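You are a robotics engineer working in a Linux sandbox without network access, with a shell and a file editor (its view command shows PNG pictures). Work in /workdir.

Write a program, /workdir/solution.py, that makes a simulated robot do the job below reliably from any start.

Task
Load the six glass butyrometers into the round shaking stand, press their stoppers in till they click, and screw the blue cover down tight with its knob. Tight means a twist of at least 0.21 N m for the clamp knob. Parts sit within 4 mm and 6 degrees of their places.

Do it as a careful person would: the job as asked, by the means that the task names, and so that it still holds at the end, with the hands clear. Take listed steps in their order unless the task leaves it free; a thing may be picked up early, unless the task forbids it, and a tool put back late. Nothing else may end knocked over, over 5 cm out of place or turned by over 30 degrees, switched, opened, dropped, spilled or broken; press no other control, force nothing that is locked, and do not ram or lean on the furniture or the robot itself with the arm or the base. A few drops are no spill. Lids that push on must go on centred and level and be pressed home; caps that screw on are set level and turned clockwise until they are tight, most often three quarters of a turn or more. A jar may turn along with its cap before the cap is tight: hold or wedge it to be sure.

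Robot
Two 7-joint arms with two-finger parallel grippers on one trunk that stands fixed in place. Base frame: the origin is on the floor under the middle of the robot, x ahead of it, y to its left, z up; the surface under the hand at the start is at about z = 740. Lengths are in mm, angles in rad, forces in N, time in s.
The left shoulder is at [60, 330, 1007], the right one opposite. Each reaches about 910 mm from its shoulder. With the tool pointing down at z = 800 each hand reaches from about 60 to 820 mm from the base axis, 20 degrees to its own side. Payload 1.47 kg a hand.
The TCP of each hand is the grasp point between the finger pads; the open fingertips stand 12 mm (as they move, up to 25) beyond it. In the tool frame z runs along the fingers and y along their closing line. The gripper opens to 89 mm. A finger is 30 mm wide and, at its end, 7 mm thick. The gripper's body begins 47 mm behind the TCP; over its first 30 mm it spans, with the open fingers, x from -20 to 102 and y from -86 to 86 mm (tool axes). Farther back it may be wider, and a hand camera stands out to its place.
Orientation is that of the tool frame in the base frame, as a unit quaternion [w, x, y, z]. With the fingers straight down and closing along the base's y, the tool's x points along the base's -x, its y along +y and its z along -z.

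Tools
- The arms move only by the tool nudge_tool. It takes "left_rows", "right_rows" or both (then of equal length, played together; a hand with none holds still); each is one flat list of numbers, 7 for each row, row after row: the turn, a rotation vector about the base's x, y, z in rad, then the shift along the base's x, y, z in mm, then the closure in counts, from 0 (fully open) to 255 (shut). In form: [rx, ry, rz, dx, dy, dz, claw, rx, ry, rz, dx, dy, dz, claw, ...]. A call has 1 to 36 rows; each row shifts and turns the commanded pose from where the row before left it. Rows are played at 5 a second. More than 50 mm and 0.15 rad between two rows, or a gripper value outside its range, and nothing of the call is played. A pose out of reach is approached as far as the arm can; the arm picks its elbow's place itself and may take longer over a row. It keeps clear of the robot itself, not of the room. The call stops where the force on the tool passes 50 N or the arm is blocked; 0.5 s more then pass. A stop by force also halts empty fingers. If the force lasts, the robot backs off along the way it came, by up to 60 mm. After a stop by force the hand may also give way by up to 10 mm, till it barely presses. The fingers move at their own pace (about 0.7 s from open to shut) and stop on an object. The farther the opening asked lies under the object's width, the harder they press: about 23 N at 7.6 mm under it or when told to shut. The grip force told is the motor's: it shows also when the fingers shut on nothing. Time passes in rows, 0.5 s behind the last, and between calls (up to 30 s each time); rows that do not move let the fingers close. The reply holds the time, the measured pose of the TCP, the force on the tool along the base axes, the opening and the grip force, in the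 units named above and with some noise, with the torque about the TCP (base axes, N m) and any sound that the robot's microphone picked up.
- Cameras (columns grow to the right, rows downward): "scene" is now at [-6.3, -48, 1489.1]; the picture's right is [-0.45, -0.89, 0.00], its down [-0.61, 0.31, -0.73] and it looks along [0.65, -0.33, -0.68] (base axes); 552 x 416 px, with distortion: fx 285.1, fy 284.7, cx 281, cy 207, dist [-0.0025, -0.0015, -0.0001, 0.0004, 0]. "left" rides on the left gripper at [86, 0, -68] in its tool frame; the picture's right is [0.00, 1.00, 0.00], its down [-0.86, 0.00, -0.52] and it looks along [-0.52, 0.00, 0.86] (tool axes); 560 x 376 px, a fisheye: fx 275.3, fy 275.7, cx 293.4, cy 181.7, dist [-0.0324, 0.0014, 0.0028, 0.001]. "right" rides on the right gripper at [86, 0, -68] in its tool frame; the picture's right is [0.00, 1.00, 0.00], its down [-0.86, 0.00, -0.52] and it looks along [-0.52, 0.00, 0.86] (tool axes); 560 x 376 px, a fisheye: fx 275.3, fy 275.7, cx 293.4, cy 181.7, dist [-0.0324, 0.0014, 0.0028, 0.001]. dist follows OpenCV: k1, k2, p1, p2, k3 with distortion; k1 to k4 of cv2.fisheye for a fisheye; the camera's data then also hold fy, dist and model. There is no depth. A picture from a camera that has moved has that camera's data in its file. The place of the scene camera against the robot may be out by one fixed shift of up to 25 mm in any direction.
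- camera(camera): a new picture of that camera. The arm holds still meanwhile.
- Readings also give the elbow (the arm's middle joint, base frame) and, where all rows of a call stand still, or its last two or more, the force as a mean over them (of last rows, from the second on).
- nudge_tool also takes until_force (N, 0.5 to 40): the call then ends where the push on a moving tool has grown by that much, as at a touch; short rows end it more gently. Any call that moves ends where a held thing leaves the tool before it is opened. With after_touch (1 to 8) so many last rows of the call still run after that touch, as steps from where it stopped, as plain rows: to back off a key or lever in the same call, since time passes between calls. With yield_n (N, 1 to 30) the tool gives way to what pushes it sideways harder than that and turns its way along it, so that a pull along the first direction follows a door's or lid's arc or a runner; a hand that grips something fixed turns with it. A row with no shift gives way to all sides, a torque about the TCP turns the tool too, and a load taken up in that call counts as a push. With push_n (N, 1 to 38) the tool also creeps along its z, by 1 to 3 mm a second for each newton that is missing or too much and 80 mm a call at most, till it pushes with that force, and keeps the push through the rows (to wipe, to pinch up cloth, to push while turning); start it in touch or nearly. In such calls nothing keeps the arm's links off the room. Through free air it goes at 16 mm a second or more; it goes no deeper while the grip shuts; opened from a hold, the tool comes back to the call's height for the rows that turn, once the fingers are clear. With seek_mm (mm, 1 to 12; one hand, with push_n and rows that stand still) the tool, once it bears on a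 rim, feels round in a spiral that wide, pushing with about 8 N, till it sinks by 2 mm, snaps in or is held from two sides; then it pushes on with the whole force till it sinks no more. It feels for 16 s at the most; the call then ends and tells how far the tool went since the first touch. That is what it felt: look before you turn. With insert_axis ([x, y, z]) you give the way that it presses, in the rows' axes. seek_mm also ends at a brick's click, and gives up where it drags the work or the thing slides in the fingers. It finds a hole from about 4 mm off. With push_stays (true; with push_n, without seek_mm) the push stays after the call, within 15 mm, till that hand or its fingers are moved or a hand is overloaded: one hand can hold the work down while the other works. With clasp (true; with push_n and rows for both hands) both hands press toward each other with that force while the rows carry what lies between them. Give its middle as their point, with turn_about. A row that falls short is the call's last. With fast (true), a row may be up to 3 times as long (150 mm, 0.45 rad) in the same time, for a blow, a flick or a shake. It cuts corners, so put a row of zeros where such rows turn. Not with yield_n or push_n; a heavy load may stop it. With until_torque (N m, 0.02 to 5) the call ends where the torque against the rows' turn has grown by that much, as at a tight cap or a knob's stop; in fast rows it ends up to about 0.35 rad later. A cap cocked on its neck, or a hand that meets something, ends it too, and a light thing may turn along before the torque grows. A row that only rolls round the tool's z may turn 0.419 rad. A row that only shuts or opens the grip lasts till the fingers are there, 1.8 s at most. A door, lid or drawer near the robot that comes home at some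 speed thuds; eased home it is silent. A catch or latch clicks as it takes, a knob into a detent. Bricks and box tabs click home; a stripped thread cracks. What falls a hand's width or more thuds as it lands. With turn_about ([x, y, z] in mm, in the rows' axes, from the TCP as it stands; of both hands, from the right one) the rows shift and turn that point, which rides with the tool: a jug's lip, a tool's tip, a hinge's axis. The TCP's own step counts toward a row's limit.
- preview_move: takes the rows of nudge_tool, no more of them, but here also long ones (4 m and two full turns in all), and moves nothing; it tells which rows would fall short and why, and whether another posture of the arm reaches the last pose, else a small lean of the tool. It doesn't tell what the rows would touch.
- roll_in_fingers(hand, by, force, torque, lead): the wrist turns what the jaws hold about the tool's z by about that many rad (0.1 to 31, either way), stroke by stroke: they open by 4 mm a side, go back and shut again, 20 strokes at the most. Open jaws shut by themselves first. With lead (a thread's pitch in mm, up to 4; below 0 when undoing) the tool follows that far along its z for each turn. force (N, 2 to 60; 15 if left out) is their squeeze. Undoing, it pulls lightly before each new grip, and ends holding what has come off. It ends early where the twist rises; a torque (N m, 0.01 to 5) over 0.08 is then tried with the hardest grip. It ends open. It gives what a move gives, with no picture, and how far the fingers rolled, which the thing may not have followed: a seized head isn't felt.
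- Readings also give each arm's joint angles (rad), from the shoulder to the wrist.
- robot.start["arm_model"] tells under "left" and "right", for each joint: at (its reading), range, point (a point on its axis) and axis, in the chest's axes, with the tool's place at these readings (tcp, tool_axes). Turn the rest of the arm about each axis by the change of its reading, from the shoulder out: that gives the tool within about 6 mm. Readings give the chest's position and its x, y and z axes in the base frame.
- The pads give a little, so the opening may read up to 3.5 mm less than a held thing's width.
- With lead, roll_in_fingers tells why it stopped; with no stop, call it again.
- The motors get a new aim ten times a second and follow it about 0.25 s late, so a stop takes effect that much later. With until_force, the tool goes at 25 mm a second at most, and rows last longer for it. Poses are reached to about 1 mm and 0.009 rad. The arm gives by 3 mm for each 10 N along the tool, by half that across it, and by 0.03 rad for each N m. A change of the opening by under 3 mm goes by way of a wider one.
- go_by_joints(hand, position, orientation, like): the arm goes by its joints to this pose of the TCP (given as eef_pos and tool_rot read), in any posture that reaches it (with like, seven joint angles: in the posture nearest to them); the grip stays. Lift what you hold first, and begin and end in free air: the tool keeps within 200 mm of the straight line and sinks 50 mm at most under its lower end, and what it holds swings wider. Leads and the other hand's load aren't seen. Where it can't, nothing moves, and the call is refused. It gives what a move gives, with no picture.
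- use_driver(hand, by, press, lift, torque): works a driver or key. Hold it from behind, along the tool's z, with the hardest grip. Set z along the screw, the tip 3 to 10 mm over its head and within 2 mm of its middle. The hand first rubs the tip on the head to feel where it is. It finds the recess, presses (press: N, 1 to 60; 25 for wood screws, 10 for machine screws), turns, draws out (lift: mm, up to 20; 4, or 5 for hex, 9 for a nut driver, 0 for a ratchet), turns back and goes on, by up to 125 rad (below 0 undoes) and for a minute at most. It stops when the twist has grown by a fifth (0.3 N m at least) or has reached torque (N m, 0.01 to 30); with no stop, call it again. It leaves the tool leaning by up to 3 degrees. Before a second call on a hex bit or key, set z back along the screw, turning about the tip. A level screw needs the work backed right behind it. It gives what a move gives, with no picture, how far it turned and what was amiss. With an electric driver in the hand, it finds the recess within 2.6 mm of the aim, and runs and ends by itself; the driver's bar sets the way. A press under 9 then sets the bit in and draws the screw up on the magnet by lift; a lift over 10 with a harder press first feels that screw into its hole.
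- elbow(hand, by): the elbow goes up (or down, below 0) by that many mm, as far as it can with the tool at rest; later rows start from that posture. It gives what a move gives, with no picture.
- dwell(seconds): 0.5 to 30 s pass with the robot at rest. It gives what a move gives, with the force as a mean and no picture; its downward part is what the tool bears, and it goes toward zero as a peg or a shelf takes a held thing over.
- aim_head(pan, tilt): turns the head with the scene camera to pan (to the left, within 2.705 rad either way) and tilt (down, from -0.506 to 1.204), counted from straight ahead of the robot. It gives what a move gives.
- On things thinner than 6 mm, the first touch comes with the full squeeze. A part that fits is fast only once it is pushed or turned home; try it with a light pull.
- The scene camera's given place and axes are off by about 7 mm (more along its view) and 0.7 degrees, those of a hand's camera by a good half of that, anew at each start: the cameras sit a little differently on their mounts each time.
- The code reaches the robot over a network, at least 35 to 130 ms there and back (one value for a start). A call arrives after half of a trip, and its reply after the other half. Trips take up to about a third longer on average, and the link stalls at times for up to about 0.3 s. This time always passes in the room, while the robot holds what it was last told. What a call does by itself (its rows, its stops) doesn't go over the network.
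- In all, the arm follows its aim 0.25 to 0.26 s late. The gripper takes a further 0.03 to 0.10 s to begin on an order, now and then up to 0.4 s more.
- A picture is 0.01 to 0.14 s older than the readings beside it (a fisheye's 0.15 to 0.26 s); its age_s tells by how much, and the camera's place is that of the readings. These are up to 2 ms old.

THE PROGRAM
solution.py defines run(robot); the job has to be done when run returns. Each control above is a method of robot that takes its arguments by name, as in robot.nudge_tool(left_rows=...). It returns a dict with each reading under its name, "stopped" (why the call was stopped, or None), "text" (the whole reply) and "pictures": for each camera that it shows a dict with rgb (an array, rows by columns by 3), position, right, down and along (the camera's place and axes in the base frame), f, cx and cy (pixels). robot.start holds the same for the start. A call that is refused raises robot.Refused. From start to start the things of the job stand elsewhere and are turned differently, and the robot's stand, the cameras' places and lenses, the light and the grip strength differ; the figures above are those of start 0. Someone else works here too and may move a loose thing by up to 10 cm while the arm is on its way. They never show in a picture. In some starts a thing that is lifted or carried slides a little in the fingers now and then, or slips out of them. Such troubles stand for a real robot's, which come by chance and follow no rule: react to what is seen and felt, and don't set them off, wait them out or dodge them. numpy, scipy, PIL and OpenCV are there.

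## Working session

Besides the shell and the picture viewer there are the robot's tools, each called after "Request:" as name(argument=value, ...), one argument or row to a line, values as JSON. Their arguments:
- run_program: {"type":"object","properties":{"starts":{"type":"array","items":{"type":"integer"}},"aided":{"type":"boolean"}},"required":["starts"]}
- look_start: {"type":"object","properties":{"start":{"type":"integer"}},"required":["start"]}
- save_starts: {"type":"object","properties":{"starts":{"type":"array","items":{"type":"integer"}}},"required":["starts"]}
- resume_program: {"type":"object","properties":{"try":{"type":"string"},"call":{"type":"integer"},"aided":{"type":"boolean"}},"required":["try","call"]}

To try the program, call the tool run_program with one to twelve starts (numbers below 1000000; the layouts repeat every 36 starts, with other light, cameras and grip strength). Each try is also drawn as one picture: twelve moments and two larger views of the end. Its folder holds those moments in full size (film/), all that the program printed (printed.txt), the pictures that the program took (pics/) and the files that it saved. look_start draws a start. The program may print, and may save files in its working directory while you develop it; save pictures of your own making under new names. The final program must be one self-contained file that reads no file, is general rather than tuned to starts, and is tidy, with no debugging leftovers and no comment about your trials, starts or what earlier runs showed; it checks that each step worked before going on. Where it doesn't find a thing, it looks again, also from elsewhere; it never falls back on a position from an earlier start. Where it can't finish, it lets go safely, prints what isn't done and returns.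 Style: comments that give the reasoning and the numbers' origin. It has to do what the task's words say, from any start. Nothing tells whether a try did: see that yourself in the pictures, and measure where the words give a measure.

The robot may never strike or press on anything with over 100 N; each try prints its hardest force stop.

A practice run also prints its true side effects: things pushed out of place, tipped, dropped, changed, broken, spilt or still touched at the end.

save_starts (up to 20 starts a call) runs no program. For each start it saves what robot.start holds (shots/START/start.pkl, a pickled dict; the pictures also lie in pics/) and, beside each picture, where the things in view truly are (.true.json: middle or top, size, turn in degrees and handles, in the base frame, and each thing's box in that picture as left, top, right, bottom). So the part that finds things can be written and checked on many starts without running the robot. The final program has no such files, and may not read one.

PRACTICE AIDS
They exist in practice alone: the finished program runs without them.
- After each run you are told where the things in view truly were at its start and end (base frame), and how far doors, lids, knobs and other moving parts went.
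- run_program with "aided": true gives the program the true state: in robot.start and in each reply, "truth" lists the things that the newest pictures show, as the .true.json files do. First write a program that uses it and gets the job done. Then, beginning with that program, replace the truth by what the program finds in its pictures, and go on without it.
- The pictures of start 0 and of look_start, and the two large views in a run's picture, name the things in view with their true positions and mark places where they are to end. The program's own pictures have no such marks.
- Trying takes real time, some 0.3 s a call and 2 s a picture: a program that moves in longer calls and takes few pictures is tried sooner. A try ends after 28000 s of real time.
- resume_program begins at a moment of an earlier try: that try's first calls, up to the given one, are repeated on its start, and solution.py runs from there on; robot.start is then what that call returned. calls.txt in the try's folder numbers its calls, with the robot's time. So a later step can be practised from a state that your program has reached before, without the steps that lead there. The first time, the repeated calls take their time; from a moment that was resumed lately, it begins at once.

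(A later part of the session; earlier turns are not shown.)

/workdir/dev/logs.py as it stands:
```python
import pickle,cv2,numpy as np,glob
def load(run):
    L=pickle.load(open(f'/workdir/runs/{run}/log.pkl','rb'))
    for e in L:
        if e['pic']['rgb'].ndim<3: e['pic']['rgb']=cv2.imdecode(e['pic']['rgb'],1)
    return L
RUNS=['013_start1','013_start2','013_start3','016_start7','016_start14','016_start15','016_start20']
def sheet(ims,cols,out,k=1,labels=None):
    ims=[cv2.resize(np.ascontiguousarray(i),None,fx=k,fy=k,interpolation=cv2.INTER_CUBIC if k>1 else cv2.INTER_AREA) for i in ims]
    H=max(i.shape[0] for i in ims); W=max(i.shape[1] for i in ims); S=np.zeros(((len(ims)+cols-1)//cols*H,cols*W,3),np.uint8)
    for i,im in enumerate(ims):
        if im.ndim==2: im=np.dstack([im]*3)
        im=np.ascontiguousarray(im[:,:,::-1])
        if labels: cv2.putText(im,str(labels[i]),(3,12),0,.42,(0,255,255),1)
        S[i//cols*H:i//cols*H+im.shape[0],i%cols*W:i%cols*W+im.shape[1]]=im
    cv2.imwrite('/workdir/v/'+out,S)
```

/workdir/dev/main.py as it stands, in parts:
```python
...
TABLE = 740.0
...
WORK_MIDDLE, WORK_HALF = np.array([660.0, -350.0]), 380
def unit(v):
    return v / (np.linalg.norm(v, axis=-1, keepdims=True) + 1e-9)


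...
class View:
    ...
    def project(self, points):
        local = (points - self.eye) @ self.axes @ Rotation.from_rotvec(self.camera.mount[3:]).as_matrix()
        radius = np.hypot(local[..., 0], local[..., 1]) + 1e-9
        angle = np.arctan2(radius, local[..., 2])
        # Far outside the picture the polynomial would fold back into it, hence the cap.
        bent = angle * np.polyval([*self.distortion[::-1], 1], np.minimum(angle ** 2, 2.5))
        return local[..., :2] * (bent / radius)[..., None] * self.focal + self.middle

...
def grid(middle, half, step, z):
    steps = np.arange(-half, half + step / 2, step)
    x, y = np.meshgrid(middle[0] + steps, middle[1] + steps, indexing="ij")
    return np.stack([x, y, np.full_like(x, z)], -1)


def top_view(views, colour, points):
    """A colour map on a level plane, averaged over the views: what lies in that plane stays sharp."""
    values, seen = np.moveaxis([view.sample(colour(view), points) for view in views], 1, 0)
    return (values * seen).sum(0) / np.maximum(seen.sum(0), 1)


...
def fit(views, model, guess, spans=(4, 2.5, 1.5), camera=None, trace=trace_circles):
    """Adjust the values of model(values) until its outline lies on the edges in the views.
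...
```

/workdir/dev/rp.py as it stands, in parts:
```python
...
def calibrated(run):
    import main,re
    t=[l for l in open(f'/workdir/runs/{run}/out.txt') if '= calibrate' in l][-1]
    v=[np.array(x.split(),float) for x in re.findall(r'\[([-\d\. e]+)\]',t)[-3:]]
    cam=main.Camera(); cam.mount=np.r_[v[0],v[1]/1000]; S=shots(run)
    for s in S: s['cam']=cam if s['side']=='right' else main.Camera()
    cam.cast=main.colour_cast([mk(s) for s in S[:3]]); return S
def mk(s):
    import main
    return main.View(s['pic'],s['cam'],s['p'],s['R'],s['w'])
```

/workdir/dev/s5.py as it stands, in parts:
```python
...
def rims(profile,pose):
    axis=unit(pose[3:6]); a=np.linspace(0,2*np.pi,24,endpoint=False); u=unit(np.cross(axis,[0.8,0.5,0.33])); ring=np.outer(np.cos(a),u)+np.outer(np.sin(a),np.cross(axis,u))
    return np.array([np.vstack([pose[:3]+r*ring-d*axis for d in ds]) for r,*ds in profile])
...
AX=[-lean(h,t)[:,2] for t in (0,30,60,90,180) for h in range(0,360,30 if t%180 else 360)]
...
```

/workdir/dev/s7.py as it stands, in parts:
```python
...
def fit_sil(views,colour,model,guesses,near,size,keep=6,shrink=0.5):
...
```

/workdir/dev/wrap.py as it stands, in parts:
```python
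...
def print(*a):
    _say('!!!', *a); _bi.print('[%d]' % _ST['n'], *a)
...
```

Request:
run_program(
  starts=[1,5,11,23,8,14],
  aided=true,
)

```text
start 1: the program ran to its end; ended at 422 s after 323 calls; force stops 0; side effects: fat knob on the floor; picture: runs/025_start1/film.png
truly, at the start (base frame, mm): shaking stand middle [664.0, -402.0, 865.0], turned -121.0 degrees; butyrometer middle [502.0, -446.0, 841.0], turned -135.0 degrees; butyrometer middle [442.0, -506.0, 841.0], turned -135.0 degrees; butyrometer middle [555.0, -499.0, 841.0], turned -135.0 degrees; butyrometer middle [495.0, -559.0, 841.0], turned -135.0 degrees; butyrometer middle [608.0, -552.0, 841.0], turned -135.0 degrees; butyrometer middle [548.0, -612.0, 841.0], turned -135.0 degrees; stand cover middle [838.0, -294.0, 755.0], turned -146.0 degrees; rubber stopper middle [646.0, -172.0, 759.0], turned -135.0 degrees; rubber stopper middle [688.0, -130.0, 759.0], turned -135.0 degrees; rubber stopper middle [682.0, -209.0, 759.0], turned -135.0 degrees; rubber stopper middle [725.0, -166.0, 759.0], turned -135.0 degrees; rubber stopper middle [719.0, -246.0, 759.0], turned -135.0 degrees; rubber stopper middle [762.0, -203.0, 759.0], turned -135.0 degrees; clamp knob middle [818.0, -116.0, 751.0], turned -129.0 degrees
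truly, at the end (base frame, mm): shaking stand middle [664.0, -402.0, 865.0], turned -121.0 degrees; butyrometer middle [502.0, -446.0, 841.0], turned -135.0 degrees; butyrometer middle [442.0, -506.0, 841.0], turned -135.0 degrees; butyrometer middle [555.0, -499.0, 841.0], turned -135.0 degrees; butyrometer middle [495.0, -559.0, 841.0], turned -135.0 degrees; butyrometer middle [608.0, -552.0, 841.0], turned -135.0 degrees; butyrometer middle [548.0, -612.0, 841.0], turned -135.0 degrees; stand cover middle [838.0, -294.0, 755.0], turned -146.0 degrees; rubber stopper middle [646.0, -172.0, 759.0], turned -136.0 degrees; rubber stopper middle [691.0, -126.0, 764.0], turned -147.0 degrees; rubber stopper middle [693.0, -211.0, 768.0], turned -92.0 degrees; rubber stopper middle [729.0, -168.0, 764.0], turned -145.0 degrees; rubber stopper middle [732.0, -302.0, 753.0], turned -152.0 degrees; rubber stopper middle [764.0, -253.0, 753.0], turned -28.0 degrees; clamp knob middle [587.0, -93.0, 16.0], turned 161.0 degrees; pump cap middle [993.0, -4.0, 780.0], turned -135.0 degrees

start 5: the program ran to its end; ended at 400 s after 299 calls; force stops 1, the hardest at 57 N; side effects: fat knob on the floor; picture: runs/025_start5/film.png
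truly, at the start (base frame, mm): shaking stand middle [682.0, -418.0, 865.0], turned -157.0 degrees; butyrometer middle [502.0, -446.0, 841.0], turned -135.0 degrees; butyrometer middle [442.0, -506.0, 841.0], turned -135.0 degrees; butyrometer middle [555.0, -499.0, 841.0], turned -135.0 degrees; butyrometer middle [495.0, -559.0, 841.0], turned -135.0 degrees; butyrometer middle [608.0, -552.0, 841.0], turned -135.0 degrees; butyrometer middle [548.0, -612.0, 841.0], turned -135.0 degrees; stand cover middle [823.0, -291.0, 755.0], turned -138.0 degrees; rubber stopper middle [646.0, -172.0, 759.0], turned -135.0 degrees; rubber stopper middle [688.0, -130.0, 759.0], turned -135.0 degrees; rubber stopper middle [682.0, -209.0, 759.0], turned -135.0 degrees; rubber stopper middle [725.0, -166.0, 759.0], turned -135.0 degrees; rubber stopper middle [719.0, -246.0, 759.0], turned -135.0 degrees; rubber stopper middle [762.0, -203.0, 759.0], turned -135.0 degrees; clamp knob middle [903.0, -175.0, 751.0], turned -163.0 degrees
truly, at the end (base frame, mm): shaking stand middle [682.0, -418.0, 865.0], turned -157.0 degrees; butyrometer middle [502.0, -446.0, 841.0], turned -135.0 degrees; butyrometer middle [442.0, -506.0, 841.0], turned -135.0 degrees; butyrometer middle [555.0, -499.0, 841.0], turned -135.0 degrees; butyrometer middle [495.0, -559.0, 841.0], turned -135.0 degrees; butyrometer middle [608.0, -552.0, 841.0], turned -135.0 degrees; butyrometer middle [548.0, -612.0, 841.0], turned -135.0 degrees; stand cover middle [823.0, -291.0, 755.0], turned -138.0 degrees; rubber stopper middle [646.0, -172.0, 759.0], turned -146.0 degrees; rubber stopper middle [674.0, -159.0, 753.0], turned 121.0 degrees; rubber stopper middle [689.0, -276.0, 750.0], turned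 -27.0 degrees; rubber stopper middle [724.0, -203.0, 753.0], turned 122.0 degrees; rubber stopper middle [718.0, -245.0, 759.0], turned -144.0 degrees; rubber stopper middle [791.0, -189.0, 753.0], turned 68.0 degrees; clamp knob middle [617.0, 85.0, 11.0], turned 42.0 degrees; lock ring middle [962.0, 99.0, 762.0], turned -135.0 degrees

start 11: the program ran to its end; ended at 427 s after 328 calls; force stops 0; side effects: none; picture: runs/025_start11/film.png
truly, at the start (base frame, mm): shaking stand middle [635.0, -390.0, 865.0], turned -124.0 degrees; butyrometer middle [502.0, -446.0, 841.0], turned -135.0 degrees; butyrometer middle [442.0, -506.0, 841.0], turned -135.0 degrees; butyrometer middle [555.0, -499.0, 841.0], turned -135.0 degrees; butyrometer middle [495.0, -559.0, 841.0], turned -135.0 degrees; butyrometer middle [608.0, -552.0, 841.0], turned -135.0 degrees; butyrometer middle [548.0, -612.0, 841.0], turned -135.0 degrees; stand cover middle [803.0, -306.0, 755.0], turned -134.0 degrees; rubber stopper middle [646.0, -172.0, 759.0], turned -135.0 degrees; rubber stopper middle [688.0, -130.0, 759.0], turned -135.0 degrees; rubber stopper middle [682.0, -209.0, 759.0], turned -135.0 degrees; rubber stopper middle [725.0, -166.0, 759.0], turned -135.0 degrees; rubber stopper middle [719.0, -246.0, 759.0], turned -135.0 degrees; rubber stopper middle [762.0, -203.0, 759.0], turned -135.0 degrees; clamp knob middle [813.0, -143.0, 751.0], turned -130.0 degrees
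truly, at the end (base frame, mm): shaking stand middle [635.0, -390.0, 865.0], turned -124.0 degrees; butyrometer middle [502.0, -446.0, 841.0], turned -135.0 degrees; butyrometer middle [442.0, -506.0, 841.0], turned -135.0 degrees; butyrometer middle [555.0, -499.0, 841.0], turned -135.0 degrees; butyrometer middle [495.0, -559.0, 841.0], turned -135.0 degrees; butyrometer middle [608.0, -552.0, 841.0], turned -135.0 degrees; butyrometer middle [548.0, -612.0, 841.0], turned -135.0 degrees; stand cover middle [803.0, -306.0, 755.0], turned -134.0 degrees; rubber stopper middle [645.0, -172.0, 766.0], turned -156.0 degrees; rubber stopper middle [688.0, -130.0, 759.0], turned -136.0 degrees; rubber stopper middle [682.0, -209.0, 759.0], turned -139.0 degrees; rubber stopper middle [719.0, -176.0, 768.0], turned -177.0 degrees; rubber stopper middle [719.0, -245.0, 759.0], turned -142.0 degrees; rubber stopper middle [761.0, -203.0, 759.0], turned -135.0 degrees; clamp knob middle [156.0, -64.0, 62.0], turned -7.0 degrees

start 23: the program ran to its end; ended at 395 s after 303 calls; force stops 0; side effects: fat knob on the floor; picture: runs/025_start23/film.png
truly, at the start (base frame, mm): shaking stand middle [659.0, -373.0, 865.0], turned -141.0 degrees; butyrometer middle [502.0, -446.0, 841.0], turned -135.0 degrees; butyrometer middle [442.0, -506.0, 841.0], turned -135.0 degrees; butyrometer middle [555.0, -499.0, 841.0], turned -135.0 degrees; butyrometer middle [495.0, -559.0, 841.0], turned -135.0 degrees; butyrometer middle [608.0, -552.0, 841.0], turned -135.0 degrees; butyrometer middle [548.0, -612.0, 841.0], turned -135.0 degrees; stand cover middle [854.0, -281.0, 755.0], turned -116.0 degrees; rubber stopper middle [646.0, -172.0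, 759.0], turned -135.0 degrees; rubber stopper middle [688.0, -130.0, 759.0], turned -135.0 degrees; rubber stopper middle [682.0, -209.0, 759.0], turned -135.0 degrees; rubber stopper middle [725.0, -166.0, 759.0], turned -135.0 degrees; rubber stopper middle [719.0, -246.0, 759.0], turned -135.0 degrees; rubber stopper middle [762.0, -203.0, 759.0], turned -135.0 degrees; clamp knob middle [784.0, -115.0, 751.0], turned -123.0 degrees
truly, at the end (base frame, mm): shaking stand middle [659.0, -373.0, 865.0], turned -141.0 degrees; butyrometer middle [502.0, -446.0, 841.0], turned -135.0 degrees; butyrometer middle [442.0, -506.0, 841.0], turned -135.0 degrees; butyrometer middle [555.0, -499.0, 841.0], turned -135.0 degrees; butyrometer middle [495.0, -559.0, 841.0], turned -135.0 degrees; butyrometer middle [608.0, -552.0, 841.0], turned -135.0 degrees; butyrometer middle [548.0, -612.0, 841.0], turned -135.0 degrees; stand cover middle [854.0, -281.0, 755.0], turned -116.0 degrees; rubber stopper middle [643.0, -176.0, 765.0], turned -159.0 degrees; rubber stopper middle [704.0, -183.0, 753.0], turned 147.0 degrees; rubber stopper middle [682.0, -209.0, 759.0], turned -132.0 degrees; rubber stopper middle [725.0, -166.0, 759.0], turned -135.0 degrees; rubber stopper middle [722.0, -242.0, 765.0], turned -135.0 degrees; rubber stopper middle [762.0, -267.0, 753.0], turned -77.0 degrees; clamp knob middle [1055.0, -627.0, 16.0], turned 96.0 degrees; leaflet middle [974.0, -544.0, 873.0], turned -133.0 degrees

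start 8: the program ran to its end; ended at 442 s after 345 calls; force stops 0; side effects: none; picture: runs/025_start8/film.png
truly, at the start (base frame, mm): shaking stand middle [681.0, -445.0, 865.0], turned -133.0 degrees; butyrometer middle [502.0, -446.0, 841.0], turned -135.0 degrees; butyrometer middle [442.0, -506.0, 841.0], turned -135.0 degrees; butyrometer middle [555.0, -499.0, 841.0], turned -135.0 degrees; butyrometer middle [495.0, -559.0, 841.0], turned -135.0 degrees; butyrometer middle [608.0, -552.0, 841.0], turned -135.0 degrees; butyrometer middle [548.0, -612.0, 841.0], turned -135.0 degrees; stand cover middle [866.0, -253.0, 755.0], turned -138.0 degrees; rubber stopper middle [646.0, -172.0, 759.0], turned -135.0 degrees; rubber stopper middle [688.0, -130.0, 759.0], turned -135.0 degrees; rubber stopper middle [682.0, -209.0, 759.0], turned -135.0 degrees; rubber stopper middle [725.0, -166.0, 759.0], turned -135.0 degrees; rubber stopper middle [719.0, -246.0, 759.0], turned -135.0 degrees; rubber stopper middle [762.0, -203.0, 759.0], turned -135.0 degrees; clamp knob middle [731.0, -71.0, 751.0], turned -139.0 degrees
truly, at the end (base frame, mm): shaking stand middle [681.0, -445.0, 865.0], turned -133.0 degrees; butyrometer middle [502.0, -446.0, 841.0], turned -135.0 degrees; butyrometer middle [442.0, -506.0, 841.0], turned -135.0 degrees; butyrometer middle [555.0, -499.0, 841.0], turned -135.0 degrees; butyrometer middle [495.0, -559.0, 841.0], turned -135.0 degrees; butyrometer middle [608.0, -552.0, 841.0], turned -135.0 degrees; butyrometer middle [548.0, -612.0, 841.0], turned -135.0 degrees; stand cover middle [866.0, -253.0, 755.0], turned -138.0 degrees; rubber stopper middle [632.0, -217.0, 753.0], turned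 15.0 degrees; rubber stopper middle [688.0, -129.0, 759.0], turned -143.0 degrees; rubber stopper middle [682.0, -214.0, 765.0], turned -142.0 degrees; rubber stopper middle [726.0, -169.0, 764.0], turned -139.0 degrees; rubber stopper middle [720.0, -241.0, 765.0], turned -162.0 degrees; rubber stopper middle [766.0, -204.0, 765.0], turned -136.0 degrees; clamp knob middle [533.0, -188.0, 756.0], turned -156.0 degrees

start 14: the program ran to its end; ended at 459 s after 350 calls; force stops 0; side effects: fat knob on the floor; picture: runs/025_start14/film.png
truly, at the start (base frame, mm): shaking stand middle [711.0, -432.0, 865.0], turned -143.0 degrees; butyrometer middle [502.0, -445.0, 841.0], turned -135.0 degrees; butyrometer middle [442.0, -506.0, 841.0], turned -135.0 degrees; butyrometer middle [555.0, -499.0, 841.0], turned -135.0 degrees; butyrometer middle [495.0, -559.0, 841.0], turned -135.0 degrees; butyrometer middle [608.0, -552.0, 841.0], turned -135.0 degrees; butyrometer middle [548.0, -612.0, 841.0], turned -135.0 degrees; stand cover middle [861.0, -284.0, 755.0], turned -149.0 degrees; rubber stopper middle [646.0, -172.0, 759.0], turned -135.0 degrees; rubber stopper middle [688.0, -129.0, 759.0], turned -135.0 degrees; rubber stopper middle [682.0, -209.0, 759.0], turned -135.0 degrees; rubber stopper middle [725.0, -166.0, 759.0], turned -135.0 degrees; rubber stopper middle [719.0, -245.0, 759.0], turned -135.0 degrees; rubber stopper middle [762.0, -203.0, 759.0], turned -135.0 degrees; clamp knob middle [801.0, -99.0, 751.0], turned -136.0 degrees
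truly, at the end (base frame, mm): shaking stand middle [711.0, -432.0, 865.0], turned -143.0 degrees; butyrometer middle [502.0, -445.0, 841.0], turned -135.0 degrees; butyrometer middle [442.0, -506.0, 841.0], turned -135.0 degrees; butyrometer middle [555.0, -499.0, 841.0], turned -135.0 degrees; butyrometer middle [495.0, -559.0, 841.0], turned -135.0 degrees; butyrometer middle [608.0, -552.0, 841.0], turned -135.0 degrees; butyrometer middle [548.0, -612.0, 841.0], turned -135.0 degrees; stand cover middle [861.0, -284.0, 755.0], turned -149.0 degrees; rubber stopper middle [612.0, -239.0, 750.0], turned -102.0 degrees; rubber stopper middle [660.0, -144.0, 753.0], turned 75.0 degrees; rubber stopper middle [683.0, -247.0, 753.0], turned 93.0 degrees; rubber stopper middle [725.0, -166.0, 759.0], turned -134.0 degrees; rubber stopper middle [720.0, -255.0, 768.0], turned 176.0 degrees; rubber stopper middle [813.0, -186.0, 750.0], turned 105.0 degrees; clamp knob middle [481.0, -222.0, 11.0], turned 55.0 degrees
```

```bash
cd /workdir && for s in 1 5 8; do grep -A12 "pick knob" runs/025_start$s/out.txt | cut -c1-200; echo; done; grep -h "trouble\|force" runs/025_start*/out.txt | grep -v touch | cut -c1-220; grep -B6 -A3 "57\b\|50 N" runs/025_start5/out.txt | cut -c1-220 | head -40; cd dev; python - <<'E'
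from rp import *
for r in (1,5,8,11,14,23):
    L=pickle.load(open(f'/workdir/runs/025_start{r}/log.pkl','rb')); out=[]
    for i,(n,kw,rr,tag) in enumerate(L):
        for t in rr.get('truth') or []:
            if t['name']=='clamp knob' and t['tilt']>5: out.append((i,rr.get('t'),t['centre'],t['tilt']))
    print(r,out[:7])
E
```

```text
[108 142]  pick knob [ 818.8 -114.3] R(az-20,t60)
[114 150]     fit Fit([ 818.1 -114.7] 0.85 52)
[114 150]     fit Fit([ 818.1 -114.7] 0.85 52)
[120 156]   = pick None top [ 817.8 -115.1  787.6] w 31.4
[120 156]  carry [ 506.1 -156.8] 772.0 R(az-89,t30)
[124 164]   = carry None top [ 505.9 -156.9  771.4] w 31.4
[124 164]  lower 754.0 2 3
[125 167]   = lower False top [ 506.6 -158.2  753.8] w 31.4
[126 168]     > nudge_tool {} |  | ['heard: thud, thud'] F [0.0, 0.4, 0.2] z [506.0, -167.7, 763.2] 
[156 201]  STRAY {'name': 'rubber stopper', 'centre': [646.0, -172.0, 759.0], 'size': [20.0, 20.0, 26.0], 'yaw': -136.0, 'tilt': 0, 'foot_top_z': [746.0, 772.0]}
[156 201]  close_views [ 645.1 -171.1] 780.0 [4]
[179 232]   = close_views [4]
[179 232]  STRAY {'name': 'rubber stopper', 'centre': [691.0, -126.0, 764.0], 'size': [20.0, 20.0, 26.0], 'yaw': -147.0, 'tilt': 31, 'foot_top_z': [747.0, 782.0]}

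[108 147]  pick knob [ 903.4 -173.9] R(az-10,t60)
[114 154]     fit Fit([ 902.4 -175.1] 0.89 53)
[114 154]     fit Fit([ 902.4 -175.1] 0.89 53)
[118 159]   = pick None top [ 901.9 -174.4  786.7] w 31.4
[118 159]  carry [ 500.2 -187.3] 772.0 R(az11,t30)
[122 166]   = carry None top [ 500.4 -186.4  772.9] w 31.4
[122 166]  lower 754.0 2 3
[123 169]      > nudge_tool {'until_force': 3} | row 9: touch | [] F [-0.2, 0.4, 0.6] z [510.4, -184.4, 768.9] 
[123 169]   = lower True top [ 500.8 -186.8  759.4] w 31.4
[124 170]     > nudge_tool {} |  | ['heard: thud'] F [0.0, 0.2, -0.2] z [510.4, -184.4, 768.9] 
[153 205]  STRAY {'name': 'rubber stopper', 'centre': [646.0, -172.0, 759.0], 'size': [20.0, 20.0, 26.0], 'yaw': -146.0, 'tilt': 0, 'foot_top_z': [746.0, 772.0]}
[153 205]  close_views [ 643.1 -172.7] 780.0 [4]
[176 235]   = close_views [4]

[119 145]  pick knob [731.5 -69.6] R(az-20,t60)
[125 152]     fit Fit([731.3 -70.6] 0.86 51)
[125 152]     fit Fit([731.2 -70.6] 0.84 51)
[125 152]     fit Fit([731.3 -70.6] 0.84 51)
[131 158]   = pick None top [731.3 -71.7 789. ] w 31.7
[131 158]  carry [ 541.5 -196.5] 772.0 R(az-65,t30)
[136 168]   = carry None top [ 540.1 -196.1  770.7] w 31.7
[136 168]  lower 754.0 2 3
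[137 170]      > nudge_tool {'until_force': 3} | row 8: touch | [] F [0.0, 0.2, 0.8] z [543.1, -204.0, 769.2] 
[137 170]   = lower True top [ 539.8 -195.7  759.7] w 31.7
[171 208]  STRAY {'name': 'rubber stopper', 'centre': [632.0, -217.0, 753.0], 'size': [20.0, 20.0, 26.0], 'yaw': 15.0, 'tilt': 180, 'foot_top_z': [740.0, 766.0]}
[171 208]  close_views [ 631.3 -217.9] 780.0 [4]
[195 237]   = close_views [4]

[67 94]  trouble the fingers met something beside the stopper
[303 395]  trouble the right hand doesn't get to its place
[299 400]      > nudge_tool {} | row 3 (left hand): the force on the tool passed its limit at 57 N (the readings are from after the stop) (hand on the other arm) | [] F [-0.5, -0.8, 0.6] z [601.1, 81.2, 1010.3] 
[299 400]  trouble stopped in row 3 (left hand): the force on the tool passed its limit at 57 N (the readings are from after the stop) (hand on the other arm); the commanded pose is now the measured one
[0 0]   take_posts
[14 26]   find_stand [3]
[14 26]    = find_stand [ 687.4 -415.6    0.4]
[14 26]   calibrate [3]
[32 49]    find_parts [9]
[32 49]     = find_parts {'butyrometer': [[548.0, -611.0], [608.0, -551.0], [502.0, -445.0], [555.0, -498.0], [494.0, -558.0], [442.0, -505.0]], 'stopper': [[687.0, -128.0], [761.0, -202.0], [724.0, -165.0], [645.0, -171
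[32 49]    = calibrate [9] stand [ 681.  -417.4] 23.2 TRUE [682.0, -418.0] -157.0 [3.3 2.2 0.9] [-6.9  5.8 -3.4] [0.  0.6 0. ]
[32 49]   find_parts [9]
[32 49]    = find_parts {'butyrometer': [[547.0, -611.0], [608.0, -551.0], [442.0, -505.0], [502.0, -445.0], [555.0, -498.0], [494.0, -558.0]], 'stopper': [[688.0, -129.0], [761.0, -202.0], [724.0, -165.0], [645.0, -171.
[32 49]   = survey None stand [ 681.  -417.4] 23.2 TRUE [682.0, -418.0] -157.0
[32 49]  pick stopper [ 687.5 -128.6] R(az-20,t10)
[37 61]     fit Fit([ 687.  -129.5] 1.00 34)
[37 61]     fit Fit([ 687.  -129.5] 1.00 34)
--
[272 362]   = close_views [4]
[272 362]  STRAY {'name': 'rubber stopper', 'centre': [791.0, -189.0, 753.0], 'size': [20.0, 20.0, 26.0], 'yaw': 68.0, 'tilt': 180, 'foot_top_z': [740.0, 766.0]}
[272 362]  close_views [ 791.9 -187.3] 780.0 [4]
[296 394]   = close_views [4]
[296 394]  STRAY {'name': 'clamp knob', 'centre': [617.0, 85.0, 11.0], 'size': [32.0, 32.0, 23.0], 'yaw': 42.0, 'tilt': 180, 'foot_top_z': [0.0, 23.0]}
[296 394]  close_views [616.3  85.3] 780.0 [4]
[299 400]      > nudge_tool {} | row 3 (left hand): the force on the tool passed its limit at 57 N (the readings are from after the stop) (hand on the other arm) | [] F [-0.5, -0.8, 0.6] z [601.1, 81.2, 1010.3] 
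[299 400]  trouble stopped in row 3 (left hand): the force on the tool passed its limit at 57 N (the readings are from after the stop) (hand on the other arm); the commanded pose is now the measured one
1 [(122, 161.7, [504.0, -146.0, 1030.0], 90), (123, 163.5, [506.0, -144.0, 773.0], 90), (124, 164.2, [505.0, -146.0, 771.0], 90), (125, 166.6, [506.0, -147.0, 753.0], 90), (126, 167.7, [653.0, -122.0, 19.0], 150), (127, 168.6, [588.0, -94.0, 16.0], 87), (128, 170.4, [587.0, -93.0, 16.0], 86)]
5 [(120, 163.6, [490.0, -188.0, 1032.0], 90), (121, 165.7, [488.0, -190.0, 769.0], 90), (122, 166.5, [489.0, -188.0, 771.0], 90), (123, 168.9, [490.0, -189.0, 758.0], 90), (124, 170.0, [638.0, 106.0, 20.0], 172), (125, 171.0, [617.0, 85.0, 11.0], 180), (126, 173.5, [617.0, 85.0, 11.0], 180)]
8 [(133, 163.0, [540.0, -183.0, 1028.0], 90), (134, 163.7, [536.0, -188.0, 1030.0], 90), (135, 166.2, [538.0, -187.0, 773.0], 90), (136, 167.7, [535.0, -186.0, 770.0], 90), (137, 169.9, [535.0, -185.0, 759.0], 90), (138, 171.1, [533.0, -188.0, 756.0], 86), (139, 172.0, [533.0, -188.0, 756.0], 86)]
11 [(125, 163.4, [527.0, -155.0, 1026.0], 90), (126, 165.1, [529.0, -158.0, 772.0], 90), (127, 165.9, [527.0, -156.0, 771.0], 90), (128, 168.2, [526.0, -157.0, 758.0], 90), (129, 169.4, [155.0, -74.0, 65.0], 57), (130, 170.4, [156.0, -64.0, 62.0], 90), (131, 172.2, [156.0, -64.0, 62.0], 90)]
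14 [(142, 185.8, [490.0, -151.0, 1029.0], 87), (143, 186.6, [490.0, -158.0, 1032.0], 87), (144, 188.5, [487.0, -162.0, 777.0], 87), (145, 189.3, [490.0, -157.0, 772.0], 87), (146, 191.7, [490.0, -155.0, 752.0], 87), (147, 192.9, [473.0, -186.0, 32.0], 120)]
23 [(122, 156.8, [531.0, -164.0, 1027.0], 90), (123, 158.6, [530.0, -163.0, 772.0], 90), (124, 159.3, [530.0, -162.0, 771.0], 90), (125, 161.8, [530.0, -162.0, 758.0], 90), (126, 162.9, [959.0, -356.0, 52.0], 95), (127, 163.8, [1056.0, -632.0, 16.0], 90), (128, 165.6, [1055.0, -627.0, 16.0], 86)]
```

```bash
cd /workdir/dev && cat > s10.py <<'E'
from rp import *; from main import *
ims=[]
for run in ('024_start2','024_start26','024_start31','024_start33','020_start12','020_start18'):
    S=calibrated(run); V=[mk(s) for s in S[:9]]; pts=grid(WORK_MIDDLE,WORK_HALF,2,TABLE)
    rgb=np.dstack([top_view(V,lambda v:v.tone[...,c]**2,pts) for c in range(3)]); g=top_view(V,green,pts)
    cl=2*distance_transform_edt(g>0.75); im=np.clip(rgb*1.3,0,255).astype(np.uint8); im[cl>35,2]=200
    for k in range(300,1050,100): im[int((k-280)/2)::1000,::4]=255
    for k in range(-700,50,100): im[::4,int((k+730)/2)::1000]=255
    ims.append(im[::-1,::-1])
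sheet(ims,3,'a.png',1.3)
E
python s10.py
```

```text
(no output)
```

View /workdir/v/a.png

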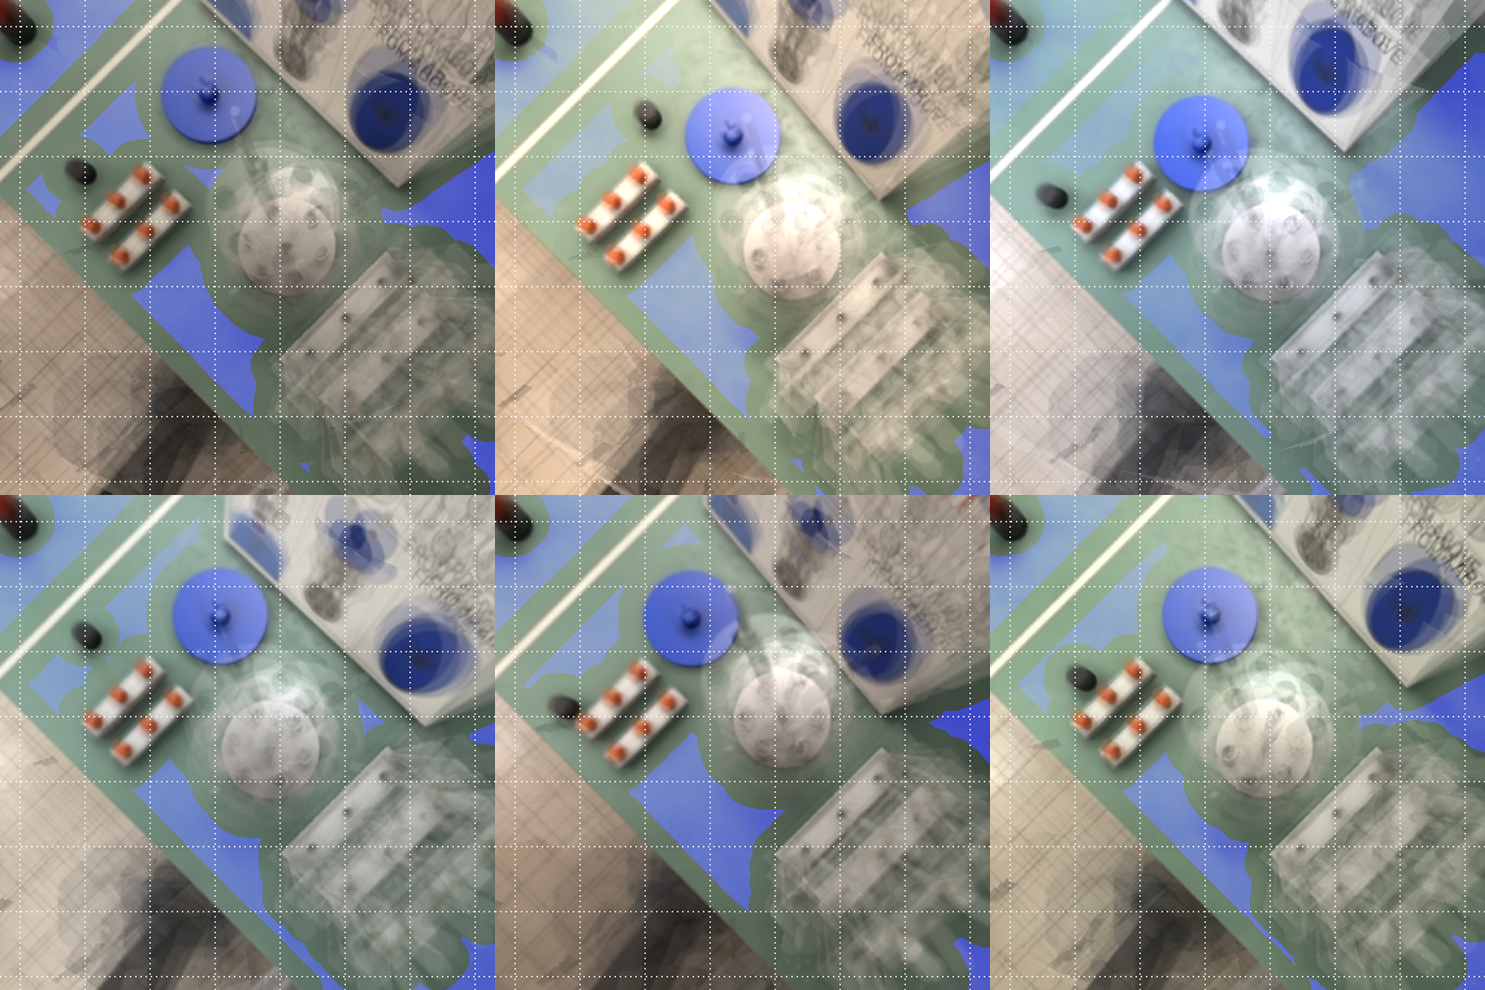

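```bash
cd /workdir/dev && cat > s11.py <<'E'
from rp import *; from main import *; import re,ast
out=[]
for r in (1,5,8,11,14,23):
    run='025_start%d'%r; S=calibrated(run); C=[s for s in S if 'close_views' in s['tag']]
    T=[ast.literal_eval(l.split('STRAY ')[1]) for l in open(f'/workdir/runs/{run}/out.txt') if 'STRAY' in l]
    far=[s for s in S if 'close_views' not in s['tag']][-9:]
    for k,t in enumerate(T):
        if t['centre'][2]>700 and len(C)>=4*k+4: out.append(dict(run=r,t=t,shots=C[4*k:4*k+4],far=far))
pickle.dump(out,open('strays.pkl','wb')); print(len(out))
ims=[];lab=[]
for o in out:
    if o['t']['tilt']<10: continue
    for s in o['shots']:
        v=mk(s); x,y=v.project(np.array(o['t']['centre'])).astype(int); pad=cv2.copyMakeBorder(s['pic']['rgb'],40,40,40,40,cv2.BORDER_CONSTANT)
        ims.append(pad[y:y+80,x:x+80]); lab.append('%d t%d d%d'%(o['run'],o['t']['tilt'],np.linalg.norm(v.eye-o['t']['centre'])))
sheet(ims,12,'a.png',1.6,lab)
E
python s11.py
```

```text
37
```

View /workdir/v/a.png

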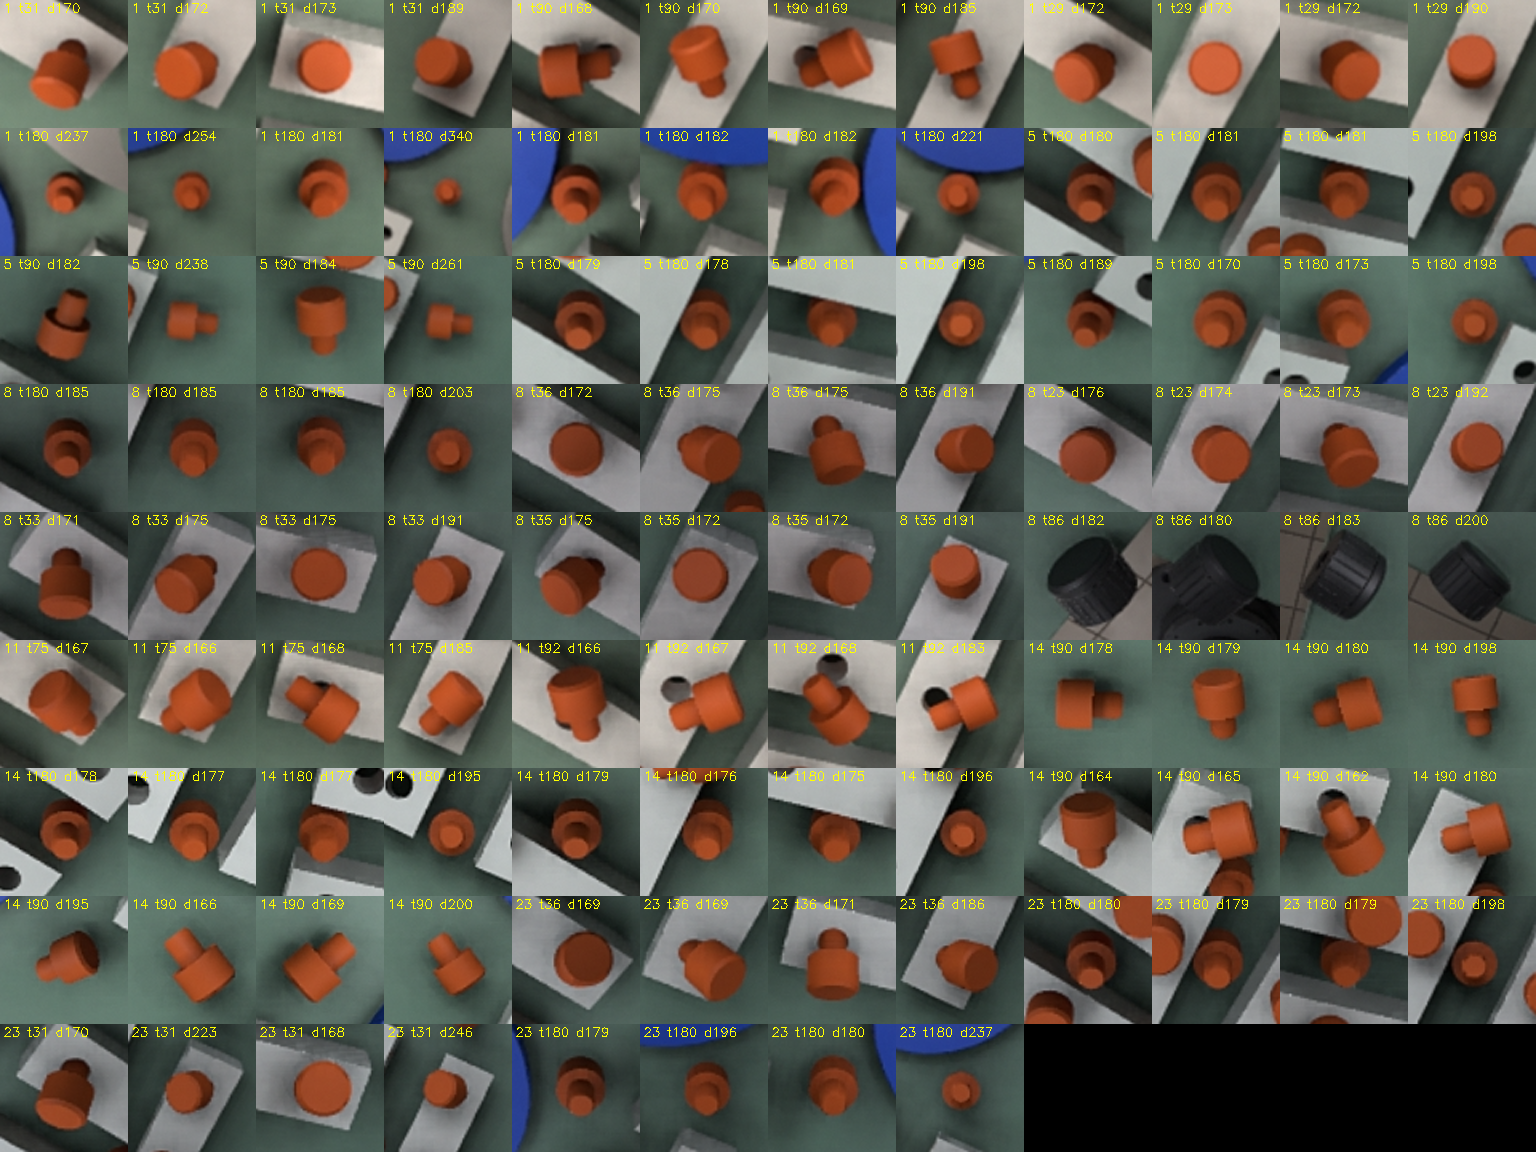

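```bash
cd /workdir/dev && cat > s12.py <<'E'
from s7 import *
D=pickle.load(open('strays.pkl','rb'))
P=[(10,-7,7),(5.3,7,19)]
for o in D:
    t=o['t']
    if t['name']!='rubber stopper': continue
    c=np.array(t['centre']); V=[mk(s) for s in o['shots'][:3]]; xy=c[:2]+[2,-2]; t0=time.time()
    G=[np.r_[np.r_[xy,z]+4*ax,ax] for ax in AX for z in (752,766)]
    res=fit_sil(V,orange,lambda x:rims(P,x),G,np.r_[xy,758],24,keep=12,shrink=.5)
    sc=[r.cost for r in res]; oo=np.argsort(sc); f=res[oo[0]]; ax=unit(f.x[3:])
    other=[(sc[i],np.degrees(np.arccos(unit(res[i].x[3:])[2]))) for i in oo if unit(res[i].x[3:])@ax<0.9]
    E=[fit(V,lambda x:rims(P,x),r.x,(3,2,1.5),trace=trace_cylinders) for r in res]; e=max(E,key=lambda e:e.support); ex=unit(e.values[3:])
    g=fit(V,lambda x:rims([(x[6],-7,x[7]),(x[8],x[7],x[9])],x),np.r_[e.values,10,7,5.3,19],(2,1.5),trace=trace_cylinders)
    print('%2d t%3d |'%(o['run'],t['tilt']),(f.x[:3]-6*ax-c).round(1),'%3.0f rank %2d cost %4.1f other %s'%(np.degrees(np.arccos(ax[2])),oo[0],sc[oo[0]],np.round(other[:1],1)),'| E',(e.values[:3]-6*ex-c).round(1),'%3.0f %.2f'%(np.degrees(np.arccos(ex[2])),e.support),g.values[6:].round(1))
E
python s12.py
```

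```text
 1 t  0 | [-0.2  1.3 -0.3]   5 rank  6 cost  9.9 other [[50.1 58.2]] | E [-0.   1.2 -0.9]   2 0.82 [10.   5.4  5.3 19. ]
 1 t 31 | [ 0.1  0.7 -0.3]  27 rank  2 cost  8.9 other [[38.9 35.6]] | E [-0.2  0.3 -0.3]  29 0.80 [ 9.9  6.7  5.6 16.4]
 1 t 90 | [0.3 0.8 0. ]  88 rank  0 cost 10.2 other [[38.8 55.7]] | E [0.2 0.5 0.3]  91 0.66 [ 9.9  6.5  5.4 17.9]
 1 t 29 | [-0.6  1.  -1. ]  27 rank  2 cost  9.4 other [[ 19.5 156. ]] | E [-0.6  1.6 -1.3]  28 0.83 [10.   5.4  2.2 25.9]
 1 t180 | [  0.6   0.9 -10.4]   2 rank  3 cost  5.6 other [[  6.5 177.7]] | E [1.2 1.1 1.3] 175 0.86 [ 9.9  5.7  5.3 15.8]
 1 t180 | [ 0.5  1.4 -8.9]   5 rank  9 cost  7.5 other [[ 10.  177.7]] | E [0.7 0.9 0.3] 179 0.70 [10.   5.4  4.9 16.8]
 5 t  0 | [-1.2  0.2 -0.4]   3 rank  6 cost 70.7 other [[109.8  82. ]] | E [-0.9 -0.4 -0.7]   0 0.81 [10.   7.   5.3 19. ]
 5 t180 | [-0.3  0.8 -8.7]   2 rank  7 cost 67.9 other [[ 68.1 177.4]] | E [ -0.6   0.7 -10.5]   2 0.70 [ 9.7  8.7  5.3 19. ]
 5 t 90 | [-0.4 -0.   0.8]  86 rank  3 cost  7.1 other [[19.5 59.1]] | E [-0.2  0.1  0. ]  89 0.64 [ 9.8  5.7  5.3 17.8]
 5 t180 | [-1.1 -0.1 -8.2]   7 rank  0 cost 24.3 other [[ 25.7 175. ]] | E [ -0.4   0.6 -10.4]   1 0.59 [ 9.8  6.1  5.3 19. ]
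 5 t  0 | [-0.9 -0.  -0.2]   5 rank  9 cost 52.1 other [[ 60.1 164.2]] | E [-0.5  0.1 -1.2]   2 0.87 [10.1  5.1  5.3 19. ]
 5 t180 | [-0.4  0.3 -9.5]   5 rank  8 cost 10.2 other [[ 10.7 179.2]] | E [-0.9 -0.6  1. ] 178 0.78 [ 9.8  7.1  5.8 17.7]
 8 t180 | [-0.3  0.4  0.9] 177 rank  4 cost  5.1 other [[5.2 1.9]] | E [-0.7 -0.1  1.1] 177 0.81 [10.   5.7  5.  16.8]
 8 t  0 | [-0.8  0.8 -0.6]   4 rank  8 cost  7.5 other [[ 23.  168.7]] | E [-0.5  0.4 -1.1]   1 0.78 [10.1  5.2  5.3 19. ]
 8 t 36 | [-0.2  0.9 -1.3]  31 rank  3 cost 17.3 other [[42.4 11.2]] | E [-0.3  1.4 -1.7]  32 0.77 [10.   5.5  5.5 16.2]
 8 t 23 | [-0.4  0.3 -0.7]  20 rank  1 cost  6.9 other [[ 15.9 159.6]] | E [-0.2  0.9 -1.1]  23 0.84 [10.   7.   5.3 19. ]
 8 t 33 | [ 0.1  1.  -0.5]  30 rank  0 cost  8.4 other [[ 27.3 162.6]] | E [-0.3  0.8 -0.5]  31 0.65 [10.   5.5  5.4 15.6]
 8 t 35 | [ 0.1  1.4 -0.9]  32 rank  9 cost  8.4 other [[34.1 19.7]] | E [-0.5  1.1 -1.3]  35 0.79 [10.   7.   5.3 19. ]
11 t 75 | [-0.7  1.3  0.5]  76 rank  0 cost  9.4 other [[28.8 41.6]] | E [-0.6  1.3  0.6]  76 0.74 [10.   6.4  5.2 18.2]
11 t  0 | [-1.2  1.5 -0.4]   4 rank  8 cost  7.1 other [[30.8 37.7]] | E [-0.8  1.3 -0.9]   1 0.84 [10.   5.2  5.3 19. ]
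11 t  0 | [-0.7  0.8 -0.6]   3 rank  8 cost  6.7 other [[31.7 32.1]] | E [-0.3  0.6 -1.1]   0 0.90 [10.   5.5  5.3 19. ]
11 t 92 | [-0.8  0.7  0.3]  90 rank  4 cost  7.8 other [[36.5 30.7]] | E [-0.7  0.1  0.2]  93 0.64 [10.   5.8  5.4 17.4]
11 t  0 | [-1.1  0.7 -0.5]   2 rank  8 cost  6.9 other [[37.8 39.5]] | E [-1.1  0.6 -1. ]   2 0.88 [10.2  5.   5.3 19. ]
11 t  0 | [-1.   1.1 -0.4]   4 rank  8 cost  8.1 other [[ 20.5 163.4]] | E [-0.7  0.7 -0.6]   1 0.83 [10.1  5.2  5.3 19. ]
14 t 90 | [-0.6 -0.8  0.6]  89 rank  0 cost  4.4 other [[ 45.1 169.8]] | E [-0.5 -0.9  0.3]  90 0.71 [ 9.8  6.8  5.4 18.2]
14 t180 | [-0.  -0.7 -9.1]   2 rank  7 cost  6.3 other [[  7.6 176.7]] | E [ -0.1  -0.7 -10.7]   1 0.65 [ 9.8  6.9  5.3 19. ]
14 t180 | [-0.2 -1.1 -8.5]   5 rank  6 cost 42.6 other [[ 44.2 172.5]] | E [ 0.6 -0.4  1.3] 175 0.65 [10.2  4.3  3.6 20.5]
14 t  0 | [-0.6 -1.3 -0.3]   4 rank  0 cost  6.6 other [[51.7 49.3]] | E [-0.3 -1.8 -0.5]   1 0.80 [10.   7.   5.3 19. ]
14 t 90 | [-0.1 -0.2  0. ]  87 rank  0 cost 34.4 other [[52.3 61.3]] | E [-0.  -0.   0.1]  95 0.64 [10.   6.   5.4 17.6]
14 t 90 | [ 0.1 -0.8  0.9]  90 rank  3 cost  5.7 other [[33.7 49.7]] | E [ 0.1 -1.   0.9]  88 0.69 [10.   5.9  5.4 17.6]
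23 t 36 | [-0.9 -0.  -0.9]  32 rank  1 cost  8.0 other [[48.9 86.1]] | E [-0.7  0.2 -1. ]  34 0.67 [ 9.9  6.2  5.6 16.9]
23 t180 | [-0.  -0.3 -9. ]   3 rank  7 cost 129.2 other [[129.8 177.5]] | E [ -0.5  -0.2 -10.2]   1 0.69 [ 9.8  6.6  0.9 28.4]
23 t  0 | [-0.7  0.6  0.3]   2 rank  4 cost 34.4 other [[ 39.6 166.6]] | E [-0.3  0.2 -0.5]   3 0.73 [10.   7.   5.3 19. ]
23 t  0 | [-1.4 -0.   0.4]   4 rank  1 cost 87.7 other [[ 93.4 165.8]] | E [-0.9 -0.4 -0.4]   1 0.75 [10.   7.   5.3 19. ]
23 t 31 | [-0.9  0.5 -1. ]  28 rank  9 cost  7.0 other [[ 25.4 168.4]] | E [-1.1 -0.3 -1.1]  31 0.72 [10.   7.   5.3 18. ]
23 t180 | [-0.7  0.3 -9.6]   2 rank  1 cost  5.2 other [[35.3 41.7]] | E [ -1.1  -0.1 -10.5]   0 0.79 [ 9.9  6.5  5.2 18.9]
```

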